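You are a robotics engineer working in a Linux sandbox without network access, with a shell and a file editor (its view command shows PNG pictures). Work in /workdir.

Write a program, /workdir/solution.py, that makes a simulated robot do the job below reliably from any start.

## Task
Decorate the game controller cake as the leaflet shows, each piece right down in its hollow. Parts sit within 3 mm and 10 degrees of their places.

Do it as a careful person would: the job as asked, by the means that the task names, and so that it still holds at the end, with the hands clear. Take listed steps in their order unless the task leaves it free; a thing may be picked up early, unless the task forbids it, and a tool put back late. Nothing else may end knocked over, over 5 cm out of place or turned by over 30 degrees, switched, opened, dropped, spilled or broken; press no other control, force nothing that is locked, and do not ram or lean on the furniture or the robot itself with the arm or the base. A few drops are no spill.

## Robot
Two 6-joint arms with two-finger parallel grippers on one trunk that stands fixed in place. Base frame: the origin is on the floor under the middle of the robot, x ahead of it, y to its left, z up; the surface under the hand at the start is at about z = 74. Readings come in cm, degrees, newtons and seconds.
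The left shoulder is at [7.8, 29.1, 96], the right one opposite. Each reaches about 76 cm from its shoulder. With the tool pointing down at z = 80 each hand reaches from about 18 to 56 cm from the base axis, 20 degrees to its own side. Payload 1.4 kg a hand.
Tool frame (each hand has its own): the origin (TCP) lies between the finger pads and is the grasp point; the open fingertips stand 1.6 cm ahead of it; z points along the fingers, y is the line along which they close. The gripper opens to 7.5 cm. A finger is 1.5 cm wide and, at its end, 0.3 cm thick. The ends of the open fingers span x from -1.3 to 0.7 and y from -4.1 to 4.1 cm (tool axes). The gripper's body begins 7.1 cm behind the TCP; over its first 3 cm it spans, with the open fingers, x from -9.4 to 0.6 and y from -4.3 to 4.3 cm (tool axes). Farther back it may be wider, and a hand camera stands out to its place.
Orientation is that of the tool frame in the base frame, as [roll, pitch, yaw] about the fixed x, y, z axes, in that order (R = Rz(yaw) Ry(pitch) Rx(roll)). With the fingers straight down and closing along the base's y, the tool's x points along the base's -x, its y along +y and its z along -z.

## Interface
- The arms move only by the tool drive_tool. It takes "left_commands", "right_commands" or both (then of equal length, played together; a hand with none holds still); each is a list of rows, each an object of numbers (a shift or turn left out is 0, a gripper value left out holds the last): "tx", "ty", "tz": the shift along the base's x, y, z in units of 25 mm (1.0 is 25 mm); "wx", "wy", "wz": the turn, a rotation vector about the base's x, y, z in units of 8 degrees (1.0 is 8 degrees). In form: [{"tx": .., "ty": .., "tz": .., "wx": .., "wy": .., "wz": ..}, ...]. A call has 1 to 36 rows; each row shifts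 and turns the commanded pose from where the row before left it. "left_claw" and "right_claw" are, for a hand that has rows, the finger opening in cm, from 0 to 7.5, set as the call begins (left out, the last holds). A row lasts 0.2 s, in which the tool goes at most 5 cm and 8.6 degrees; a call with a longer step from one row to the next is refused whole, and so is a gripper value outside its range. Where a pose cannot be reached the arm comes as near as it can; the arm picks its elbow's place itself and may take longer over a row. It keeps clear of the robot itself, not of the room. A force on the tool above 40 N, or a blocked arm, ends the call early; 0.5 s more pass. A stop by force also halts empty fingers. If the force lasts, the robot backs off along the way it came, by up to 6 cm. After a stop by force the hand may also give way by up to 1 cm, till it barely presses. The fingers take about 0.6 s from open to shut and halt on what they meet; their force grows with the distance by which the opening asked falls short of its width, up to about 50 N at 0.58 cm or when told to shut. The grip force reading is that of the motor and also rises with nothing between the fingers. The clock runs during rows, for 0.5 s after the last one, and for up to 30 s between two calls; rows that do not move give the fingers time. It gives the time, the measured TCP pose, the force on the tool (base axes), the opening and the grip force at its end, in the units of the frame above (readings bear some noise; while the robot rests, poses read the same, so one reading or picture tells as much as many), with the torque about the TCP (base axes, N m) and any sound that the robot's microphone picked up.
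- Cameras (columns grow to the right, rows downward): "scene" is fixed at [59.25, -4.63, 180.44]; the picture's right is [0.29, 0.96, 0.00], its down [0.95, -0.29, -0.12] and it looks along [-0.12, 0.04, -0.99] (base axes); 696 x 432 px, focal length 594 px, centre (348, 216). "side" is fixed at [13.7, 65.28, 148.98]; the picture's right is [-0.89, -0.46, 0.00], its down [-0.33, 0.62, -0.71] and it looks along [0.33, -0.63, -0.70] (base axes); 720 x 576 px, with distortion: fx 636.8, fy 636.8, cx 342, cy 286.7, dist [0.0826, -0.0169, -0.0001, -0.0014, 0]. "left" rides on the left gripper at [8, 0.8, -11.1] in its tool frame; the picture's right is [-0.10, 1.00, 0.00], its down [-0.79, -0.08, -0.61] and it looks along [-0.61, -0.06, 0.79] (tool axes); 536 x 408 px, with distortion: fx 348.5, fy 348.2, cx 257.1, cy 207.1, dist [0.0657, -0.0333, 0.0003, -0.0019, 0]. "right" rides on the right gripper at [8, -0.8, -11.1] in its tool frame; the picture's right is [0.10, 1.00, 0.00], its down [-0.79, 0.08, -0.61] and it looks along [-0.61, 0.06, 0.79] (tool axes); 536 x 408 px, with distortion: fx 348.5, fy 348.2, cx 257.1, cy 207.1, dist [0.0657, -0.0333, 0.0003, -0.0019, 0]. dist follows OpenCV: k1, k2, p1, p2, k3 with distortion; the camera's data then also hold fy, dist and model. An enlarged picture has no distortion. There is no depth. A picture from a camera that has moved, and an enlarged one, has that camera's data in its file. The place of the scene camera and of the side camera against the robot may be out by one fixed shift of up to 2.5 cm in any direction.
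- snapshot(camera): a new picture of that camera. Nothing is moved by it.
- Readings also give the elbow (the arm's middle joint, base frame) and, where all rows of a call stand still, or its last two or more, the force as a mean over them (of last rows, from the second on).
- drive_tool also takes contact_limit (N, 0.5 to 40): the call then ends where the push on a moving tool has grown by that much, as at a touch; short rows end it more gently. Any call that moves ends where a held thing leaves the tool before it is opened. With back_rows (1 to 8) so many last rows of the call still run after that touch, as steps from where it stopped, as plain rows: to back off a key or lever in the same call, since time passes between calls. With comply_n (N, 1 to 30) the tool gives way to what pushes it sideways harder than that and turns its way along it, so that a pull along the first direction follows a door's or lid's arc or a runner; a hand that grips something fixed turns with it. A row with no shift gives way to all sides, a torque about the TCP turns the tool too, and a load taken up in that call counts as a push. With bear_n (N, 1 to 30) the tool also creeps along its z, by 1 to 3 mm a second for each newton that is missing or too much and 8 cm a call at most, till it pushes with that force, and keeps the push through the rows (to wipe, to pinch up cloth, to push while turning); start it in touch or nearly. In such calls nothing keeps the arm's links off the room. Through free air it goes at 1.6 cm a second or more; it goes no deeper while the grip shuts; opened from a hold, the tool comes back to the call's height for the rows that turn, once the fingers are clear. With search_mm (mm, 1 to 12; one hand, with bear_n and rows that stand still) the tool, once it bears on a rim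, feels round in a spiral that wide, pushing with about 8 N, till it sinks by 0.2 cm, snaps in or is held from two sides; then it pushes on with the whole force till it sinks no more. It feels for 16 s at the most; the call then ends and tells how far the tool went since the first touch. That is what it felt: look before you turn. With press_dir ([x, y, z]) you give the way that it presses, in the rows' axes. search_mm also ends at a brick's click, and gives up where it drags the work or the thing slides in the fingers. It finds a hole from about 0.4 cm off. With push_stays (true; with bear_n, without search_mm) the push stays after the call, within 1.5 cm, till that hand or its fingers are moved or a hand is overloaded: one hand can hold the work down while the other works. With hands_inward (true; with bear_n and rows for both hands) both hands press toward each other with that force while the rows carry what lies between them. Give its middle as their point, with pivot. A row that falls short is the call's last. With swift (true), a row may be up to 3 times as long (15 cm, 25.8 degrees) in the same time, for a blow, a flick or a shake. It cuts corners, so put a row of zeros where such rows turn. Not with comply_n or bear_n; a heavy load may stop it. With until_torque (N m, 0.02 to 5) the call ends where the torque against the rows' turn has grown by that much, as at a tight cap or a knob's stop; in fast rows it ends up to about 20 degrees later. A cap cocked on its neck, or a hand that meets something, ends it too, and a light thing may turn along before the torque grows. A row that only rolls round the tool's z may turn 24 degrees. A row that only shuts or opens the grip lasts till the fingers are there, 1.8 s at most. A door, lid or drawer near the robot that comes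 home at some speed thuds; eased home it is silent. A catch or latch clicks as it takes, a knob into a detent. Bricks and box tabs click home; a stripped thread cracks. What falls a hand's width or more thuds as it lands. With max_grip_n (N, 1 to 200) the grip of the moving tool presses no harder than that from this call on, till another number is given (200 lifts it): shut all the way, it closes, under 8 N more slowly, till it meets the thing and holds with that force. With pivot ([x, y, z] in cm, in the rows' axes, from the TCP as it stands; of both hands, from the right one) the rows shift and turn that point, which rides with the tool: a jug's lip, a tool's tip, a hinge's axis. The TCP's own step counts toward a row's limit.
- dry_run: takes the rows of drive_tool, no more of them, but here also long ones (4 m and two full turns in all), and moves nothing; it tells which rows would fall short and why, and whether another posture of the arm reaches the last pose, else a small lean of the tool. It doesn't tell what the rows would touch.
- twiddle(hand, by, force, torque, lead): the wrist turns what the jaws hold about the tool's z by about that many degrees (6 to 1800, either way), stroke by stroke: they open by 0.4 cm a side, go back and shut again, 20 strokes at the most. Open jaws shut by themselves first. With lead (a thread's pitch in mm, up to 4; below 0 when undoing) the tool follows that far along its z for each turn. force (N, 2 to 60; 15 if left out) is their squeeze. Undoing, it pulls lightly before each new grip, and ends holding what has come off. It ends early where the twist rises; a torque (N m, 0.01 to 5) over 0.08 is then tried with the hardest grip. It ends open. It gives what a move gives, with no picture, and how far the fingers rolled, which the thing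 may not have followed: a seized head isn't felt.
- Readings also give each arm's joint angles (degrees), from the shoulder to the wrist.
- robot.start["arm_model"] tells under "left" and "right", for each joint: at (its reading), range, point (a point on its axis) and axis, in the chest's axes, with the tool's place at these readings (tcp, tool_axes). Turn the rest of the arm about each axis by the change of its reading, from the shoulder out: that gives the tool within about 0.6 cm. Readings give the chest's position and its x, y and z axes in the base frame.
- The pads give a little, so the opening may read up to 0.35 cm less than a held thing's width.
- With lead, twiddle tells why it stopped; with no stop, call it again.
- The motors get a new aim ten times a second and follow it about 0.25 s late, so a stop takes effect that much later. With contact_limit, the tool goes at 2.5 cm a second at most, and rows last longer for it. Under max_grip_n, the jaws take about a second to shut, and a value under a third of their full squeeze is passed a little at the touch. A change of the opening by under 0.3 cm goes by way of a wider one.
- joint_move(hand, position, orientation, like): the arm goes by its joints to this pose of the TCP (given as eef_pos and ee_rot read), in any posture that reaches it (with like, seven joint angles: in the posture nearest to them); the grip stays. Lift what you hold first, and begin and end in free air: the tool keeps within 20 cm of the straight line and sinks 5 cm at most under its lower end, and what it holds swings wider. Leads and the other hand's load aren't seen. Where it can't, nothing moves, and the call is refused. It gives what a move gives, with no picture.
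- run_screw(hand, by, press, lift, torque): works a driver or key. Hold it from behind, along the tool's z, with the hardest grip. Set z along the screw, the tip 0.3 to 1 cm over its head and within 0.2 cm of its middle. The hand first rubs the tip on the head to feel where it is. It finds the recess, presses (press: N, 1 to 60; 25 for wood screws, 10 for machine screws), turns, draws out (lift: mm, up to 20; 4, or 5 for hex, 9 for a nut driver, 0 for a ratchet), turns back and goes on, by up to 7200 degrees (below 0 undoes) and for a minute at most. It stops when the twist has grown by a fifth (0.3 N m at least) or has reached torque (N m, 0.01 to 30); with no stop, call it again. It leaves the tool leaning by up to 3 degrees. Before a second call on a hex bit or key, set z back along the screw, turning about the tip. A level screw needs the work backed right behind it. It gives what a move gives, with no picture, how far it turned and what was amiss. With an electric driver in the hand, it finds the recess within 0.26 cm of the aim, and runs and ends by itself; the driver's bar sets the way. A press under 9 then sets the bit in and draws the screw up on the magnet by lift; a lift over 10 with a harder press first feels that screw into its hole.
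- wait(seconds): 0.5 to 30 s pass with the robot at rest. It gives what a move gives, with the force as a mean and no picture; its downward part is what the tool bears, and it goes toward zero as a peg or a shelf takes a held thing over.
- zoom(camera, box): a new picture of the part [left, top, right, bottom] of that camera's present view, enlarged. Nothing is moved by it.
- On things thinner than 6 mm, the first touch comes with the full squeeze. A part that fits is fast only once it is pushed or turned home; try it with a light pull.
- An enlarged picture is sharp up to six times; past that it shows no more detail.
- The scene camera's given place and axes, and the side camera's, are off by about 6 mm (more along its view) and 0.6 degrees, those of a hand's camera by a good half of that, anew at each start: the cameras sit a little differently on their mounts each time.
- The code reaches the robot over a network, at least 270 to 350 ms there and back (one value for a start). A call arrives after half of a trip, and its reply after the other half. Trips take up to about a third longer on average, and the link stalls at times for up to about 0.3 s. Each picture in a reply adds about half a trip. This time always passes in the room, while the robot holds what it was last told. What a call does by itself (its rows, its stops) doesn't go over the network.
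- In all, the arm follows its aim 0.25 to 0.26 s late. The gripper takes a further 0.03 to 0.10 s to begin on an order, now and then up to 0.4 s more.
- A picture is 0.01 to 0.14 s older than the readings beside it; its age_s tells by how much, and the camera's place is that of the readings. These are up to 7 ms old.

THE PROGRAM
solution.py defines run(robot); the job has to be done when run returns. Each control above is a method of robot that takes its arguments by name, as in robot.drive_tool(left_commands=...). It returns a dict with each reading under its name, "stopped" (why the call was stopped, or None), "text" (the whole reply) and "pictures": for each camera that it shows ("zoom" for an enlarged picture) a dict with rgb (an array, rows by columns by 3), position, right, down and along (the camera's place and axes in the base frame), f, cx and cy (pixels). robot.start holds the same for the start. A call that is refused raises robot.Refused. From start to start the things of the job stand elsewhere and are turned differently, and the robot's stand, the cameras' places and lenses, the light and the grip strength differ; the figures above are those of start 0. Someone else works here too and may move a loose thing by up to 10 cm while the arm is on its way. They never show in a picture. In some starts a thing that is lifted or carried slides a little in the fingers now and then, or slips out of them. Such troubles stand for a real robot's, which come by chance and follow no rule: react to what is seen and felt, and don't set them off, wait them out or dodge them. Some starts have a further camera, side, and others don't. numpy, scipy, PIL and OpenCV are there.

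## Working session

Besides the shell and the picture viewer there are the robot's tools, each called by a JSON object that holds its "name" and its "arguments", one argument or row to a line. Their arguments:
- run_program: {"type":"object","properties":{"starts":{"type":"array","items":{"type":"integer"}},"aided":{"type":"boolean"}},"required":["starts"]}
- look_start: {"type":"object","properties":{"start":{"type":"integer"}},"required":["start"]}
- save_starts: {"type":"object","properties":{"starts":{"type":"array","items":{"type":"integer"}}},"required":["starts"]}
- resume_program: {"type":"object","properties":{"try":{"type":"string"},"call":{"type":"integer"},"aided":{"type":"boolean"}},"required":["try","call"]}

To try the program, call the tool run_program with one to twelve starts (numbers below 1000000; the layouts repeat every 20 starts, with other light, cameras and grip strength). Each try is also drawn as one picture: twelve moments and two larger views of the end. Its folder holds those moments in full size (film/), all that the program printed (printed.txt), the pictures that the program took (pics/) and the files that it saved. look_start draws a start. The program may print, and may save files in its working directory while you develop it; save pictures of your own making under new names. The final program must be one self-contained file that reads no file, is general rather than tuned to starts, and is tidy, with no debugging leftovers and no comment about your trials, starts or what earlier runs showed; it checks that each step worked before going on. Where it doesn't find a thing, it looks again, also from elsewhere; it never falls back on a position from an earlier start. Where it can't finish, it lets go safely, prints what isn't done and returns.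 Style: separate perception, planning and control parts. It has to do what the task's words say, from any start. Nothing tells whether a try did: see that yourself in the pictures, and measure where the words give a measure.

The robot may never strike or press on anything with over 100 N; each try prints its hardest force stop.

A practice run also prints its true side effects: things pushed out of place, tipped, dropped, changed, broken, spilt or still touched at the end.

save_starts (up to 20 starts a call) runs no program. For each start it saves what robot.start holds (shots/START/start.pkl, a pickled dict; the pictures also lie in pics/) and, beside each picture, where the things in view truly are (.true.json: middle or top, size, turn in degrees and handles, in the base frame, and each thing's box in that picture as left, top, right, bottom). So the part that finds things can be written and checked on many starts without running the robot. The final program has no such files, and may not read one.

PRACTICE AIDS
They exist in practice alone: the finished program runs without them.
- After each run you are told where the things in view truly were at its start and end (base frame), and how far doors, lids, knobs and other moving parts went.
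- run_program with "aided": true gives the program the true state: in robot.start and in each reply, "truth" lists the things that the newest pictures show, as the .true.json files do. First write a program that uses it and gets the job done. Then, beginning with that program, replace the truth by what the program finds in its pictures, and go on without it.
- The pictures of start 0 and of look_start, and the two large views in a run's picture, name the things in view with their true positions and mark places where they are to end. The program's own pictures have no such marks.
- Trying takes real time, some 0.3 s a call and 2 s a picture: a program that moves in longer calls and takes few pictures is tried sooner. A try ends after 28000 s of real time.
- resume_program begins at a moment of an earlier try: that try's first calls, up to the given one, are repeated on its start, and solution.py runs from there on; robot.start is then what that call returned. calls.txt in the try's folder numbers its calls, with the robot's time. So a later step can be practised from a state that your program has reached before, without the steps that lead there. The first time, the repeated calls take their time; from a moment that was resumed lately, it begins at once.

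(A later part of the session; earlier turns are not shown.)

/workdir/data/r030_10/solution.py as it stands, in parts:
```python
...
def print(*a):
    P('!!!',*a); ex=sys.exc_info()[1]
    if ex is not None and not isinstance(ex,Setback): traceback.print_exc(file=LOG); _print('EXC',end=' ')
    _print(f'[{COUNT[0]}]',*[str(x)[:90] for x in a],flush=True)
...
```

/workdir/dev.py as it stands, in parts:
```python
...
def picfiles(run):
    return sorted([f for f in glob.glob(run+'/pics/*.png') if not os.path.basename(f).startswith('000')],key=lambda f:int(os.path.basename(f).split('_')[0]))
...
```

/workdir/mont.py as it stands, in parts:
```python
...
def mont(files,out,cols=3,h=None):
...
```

View /workdir/runs/040_start165/film.png

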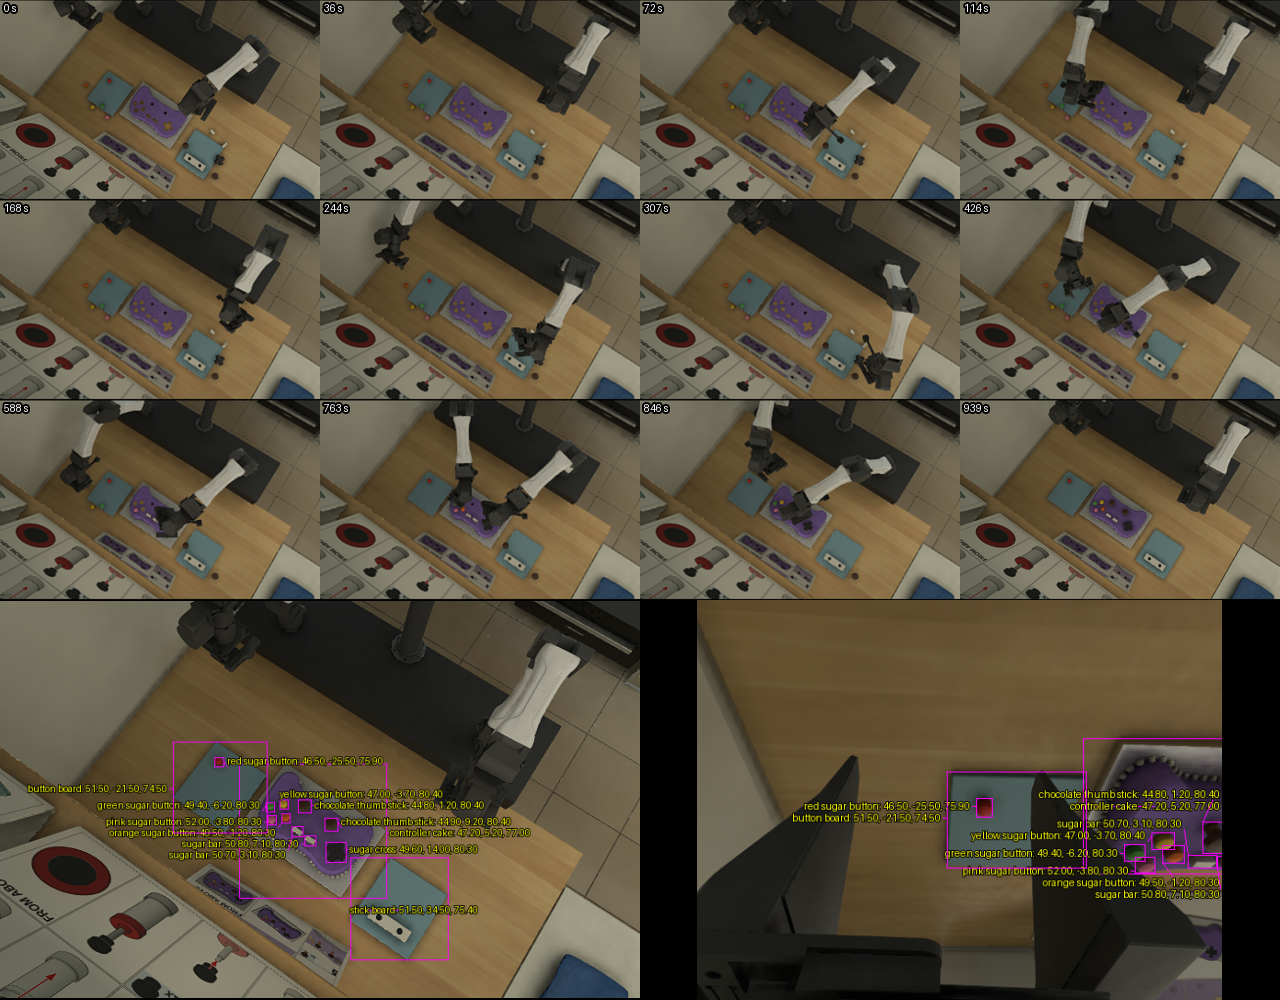

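```bash
cd /workdir && cmp solution.py data/final_r40.py && cmp solution.py runs/041_start179/solution.py && cmp solution.py runs/040_start160/solution.py && echo "solution.py is the tested file"
cat > t79.py <<'EOF'
from dev import *
ims=[]
for s in (162,165,166):
    fs=picfiles(f'runs/040_start{s}'); print(s,len(fs))
    fs=[f for f in fs if 'zoom' in f][-2:]
    for f in fs:
        im=cv2.resize(np.uint8(np.clip(cv2.imread(f)*1.4,0,255)),None,fx=1.5,fy=1.5,interpolation=cv2.INTER_CUBIC); cv2.putText(im,str(s),(10,30),0,1,(255,255,255),2); ims.append(im)
if ims: mont(ims,'view/b.png',2,560)
EOF
python t79.py; ls -la view/b.png
```

```text
solution.py is the tested file
162 180
165 155
166 162
-rw-r--r-- 1 agent agent 2845811 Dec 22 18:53 view/b.png
```

View /workdir/view/b.png

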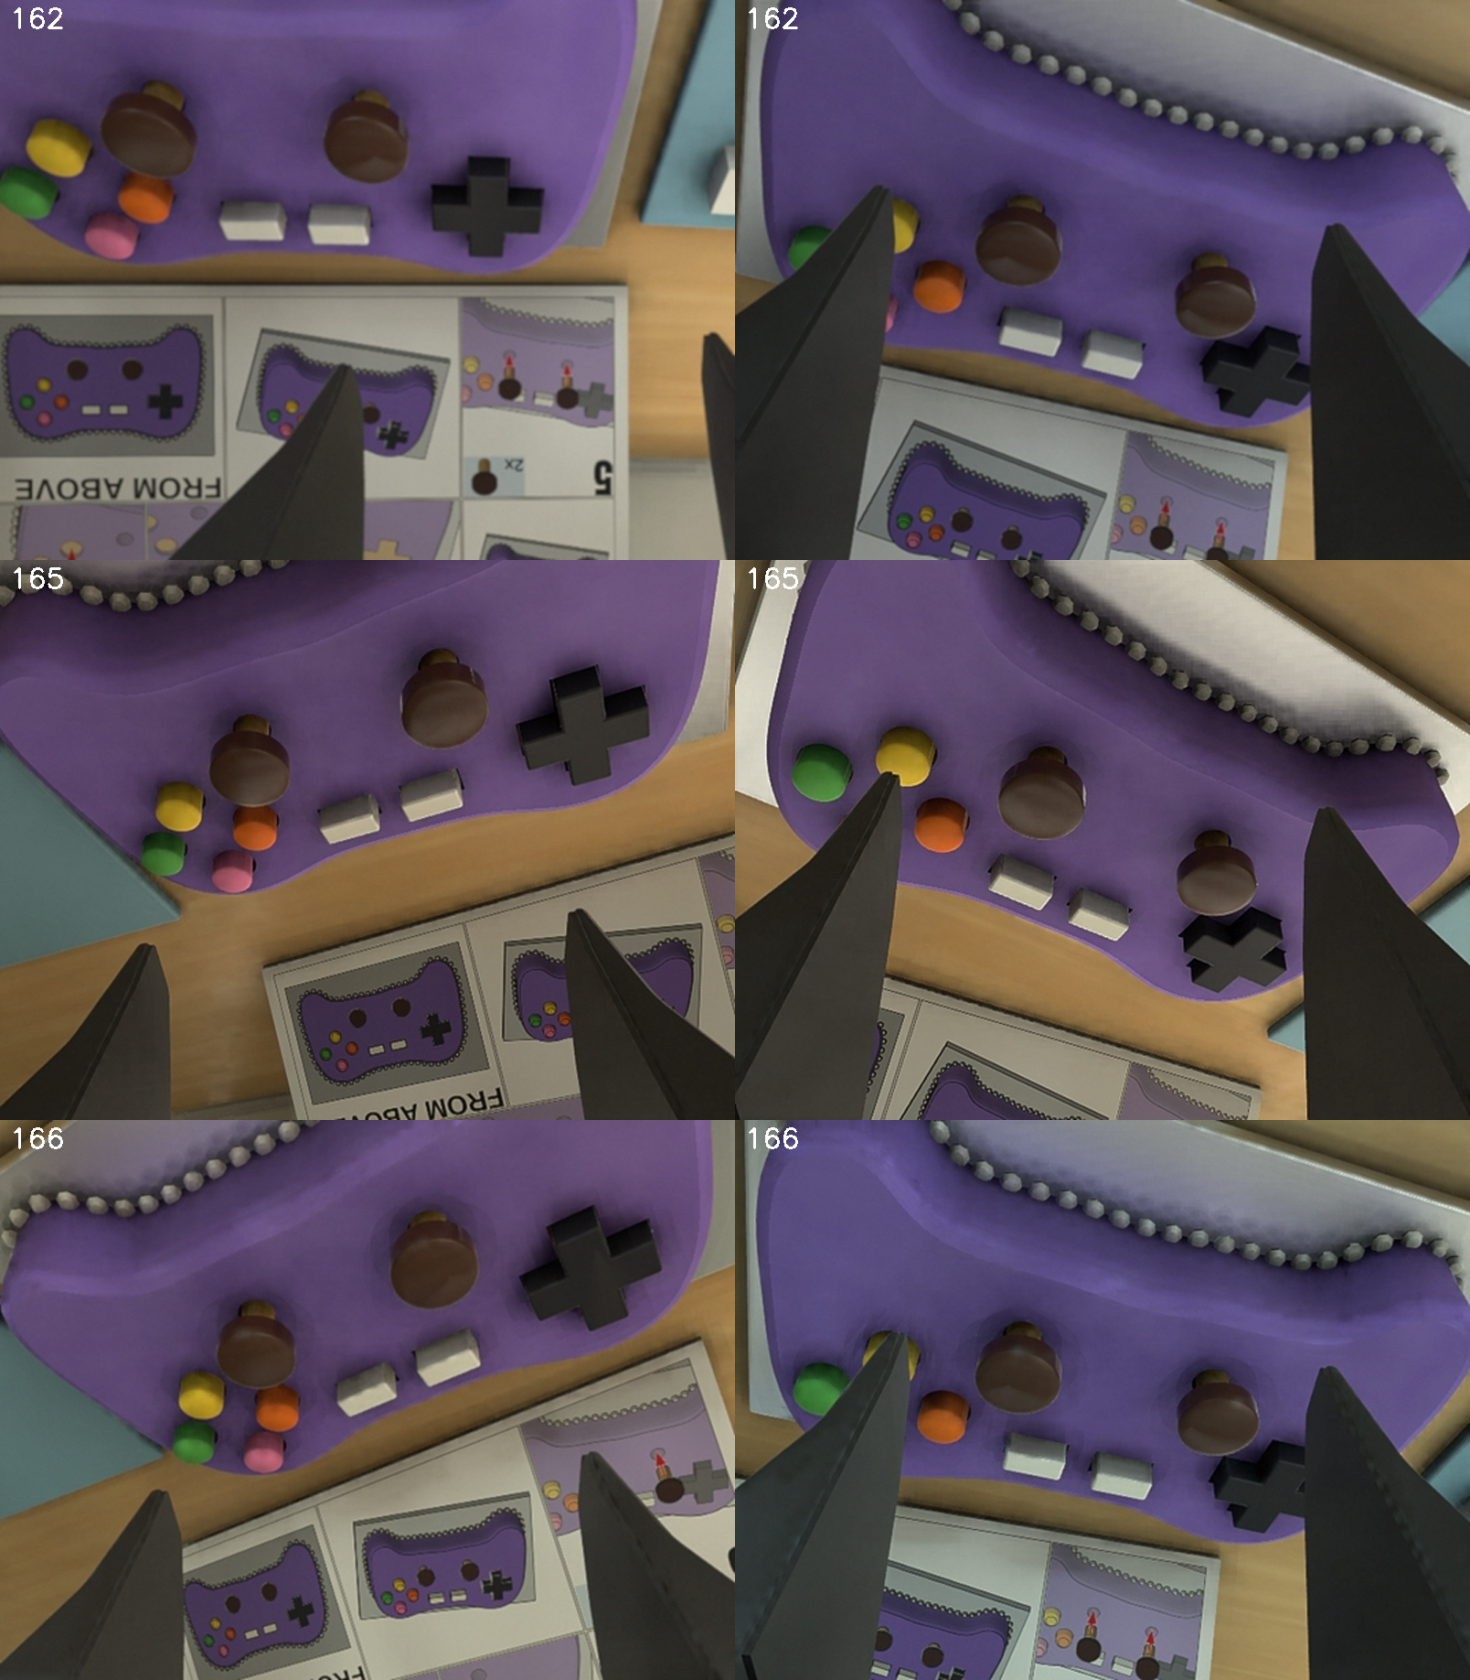

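```bash
cd /workdir && for d in runs/040_* runs/041_*; do echo "$d: $(tr '\n' '|' < $d/printed.txt)"; done; grep -l -i -E "thud|slip|stopped" runs/040_*/calls.txt runs/041_*/calls.txt; head -3 runs/041_start179/calls.txt
```

```text
runs/040_start160: green button: the green button is no longer where it was|All pieces are in place.|
runs/040_start161: All pieces are in place.|
runs/040_start162: pink button: the pink button won't go into its hollow|All pieces are in place.|
runs/040_start163: All pieces are in place.|
runs/040_start164: All pieces are in place.|
runs/040_start165: All pieces are in place.|
runs/040_start166: All pieces are in place.|
runs/041_start167: yellow button: the fingers are held up beside the yellow button|All pieces are in place.|
runs/041_start168: All pieces are in place.|
runs/041_start169: All pieces are in place.|
runs/041_start172: All pieces are in place.|
runs/041_start176: stick: the stick is no longer where it was|All pieces are in place.|
runs/041_start177: All pieces are in place.|
runs/041_start178: All pieces are in place.|
runs/041_start179: All pieces are in place.|
1 2.5 s drive_tool
2 3.6 s joint_move
3 5.5 s drive_tool
```

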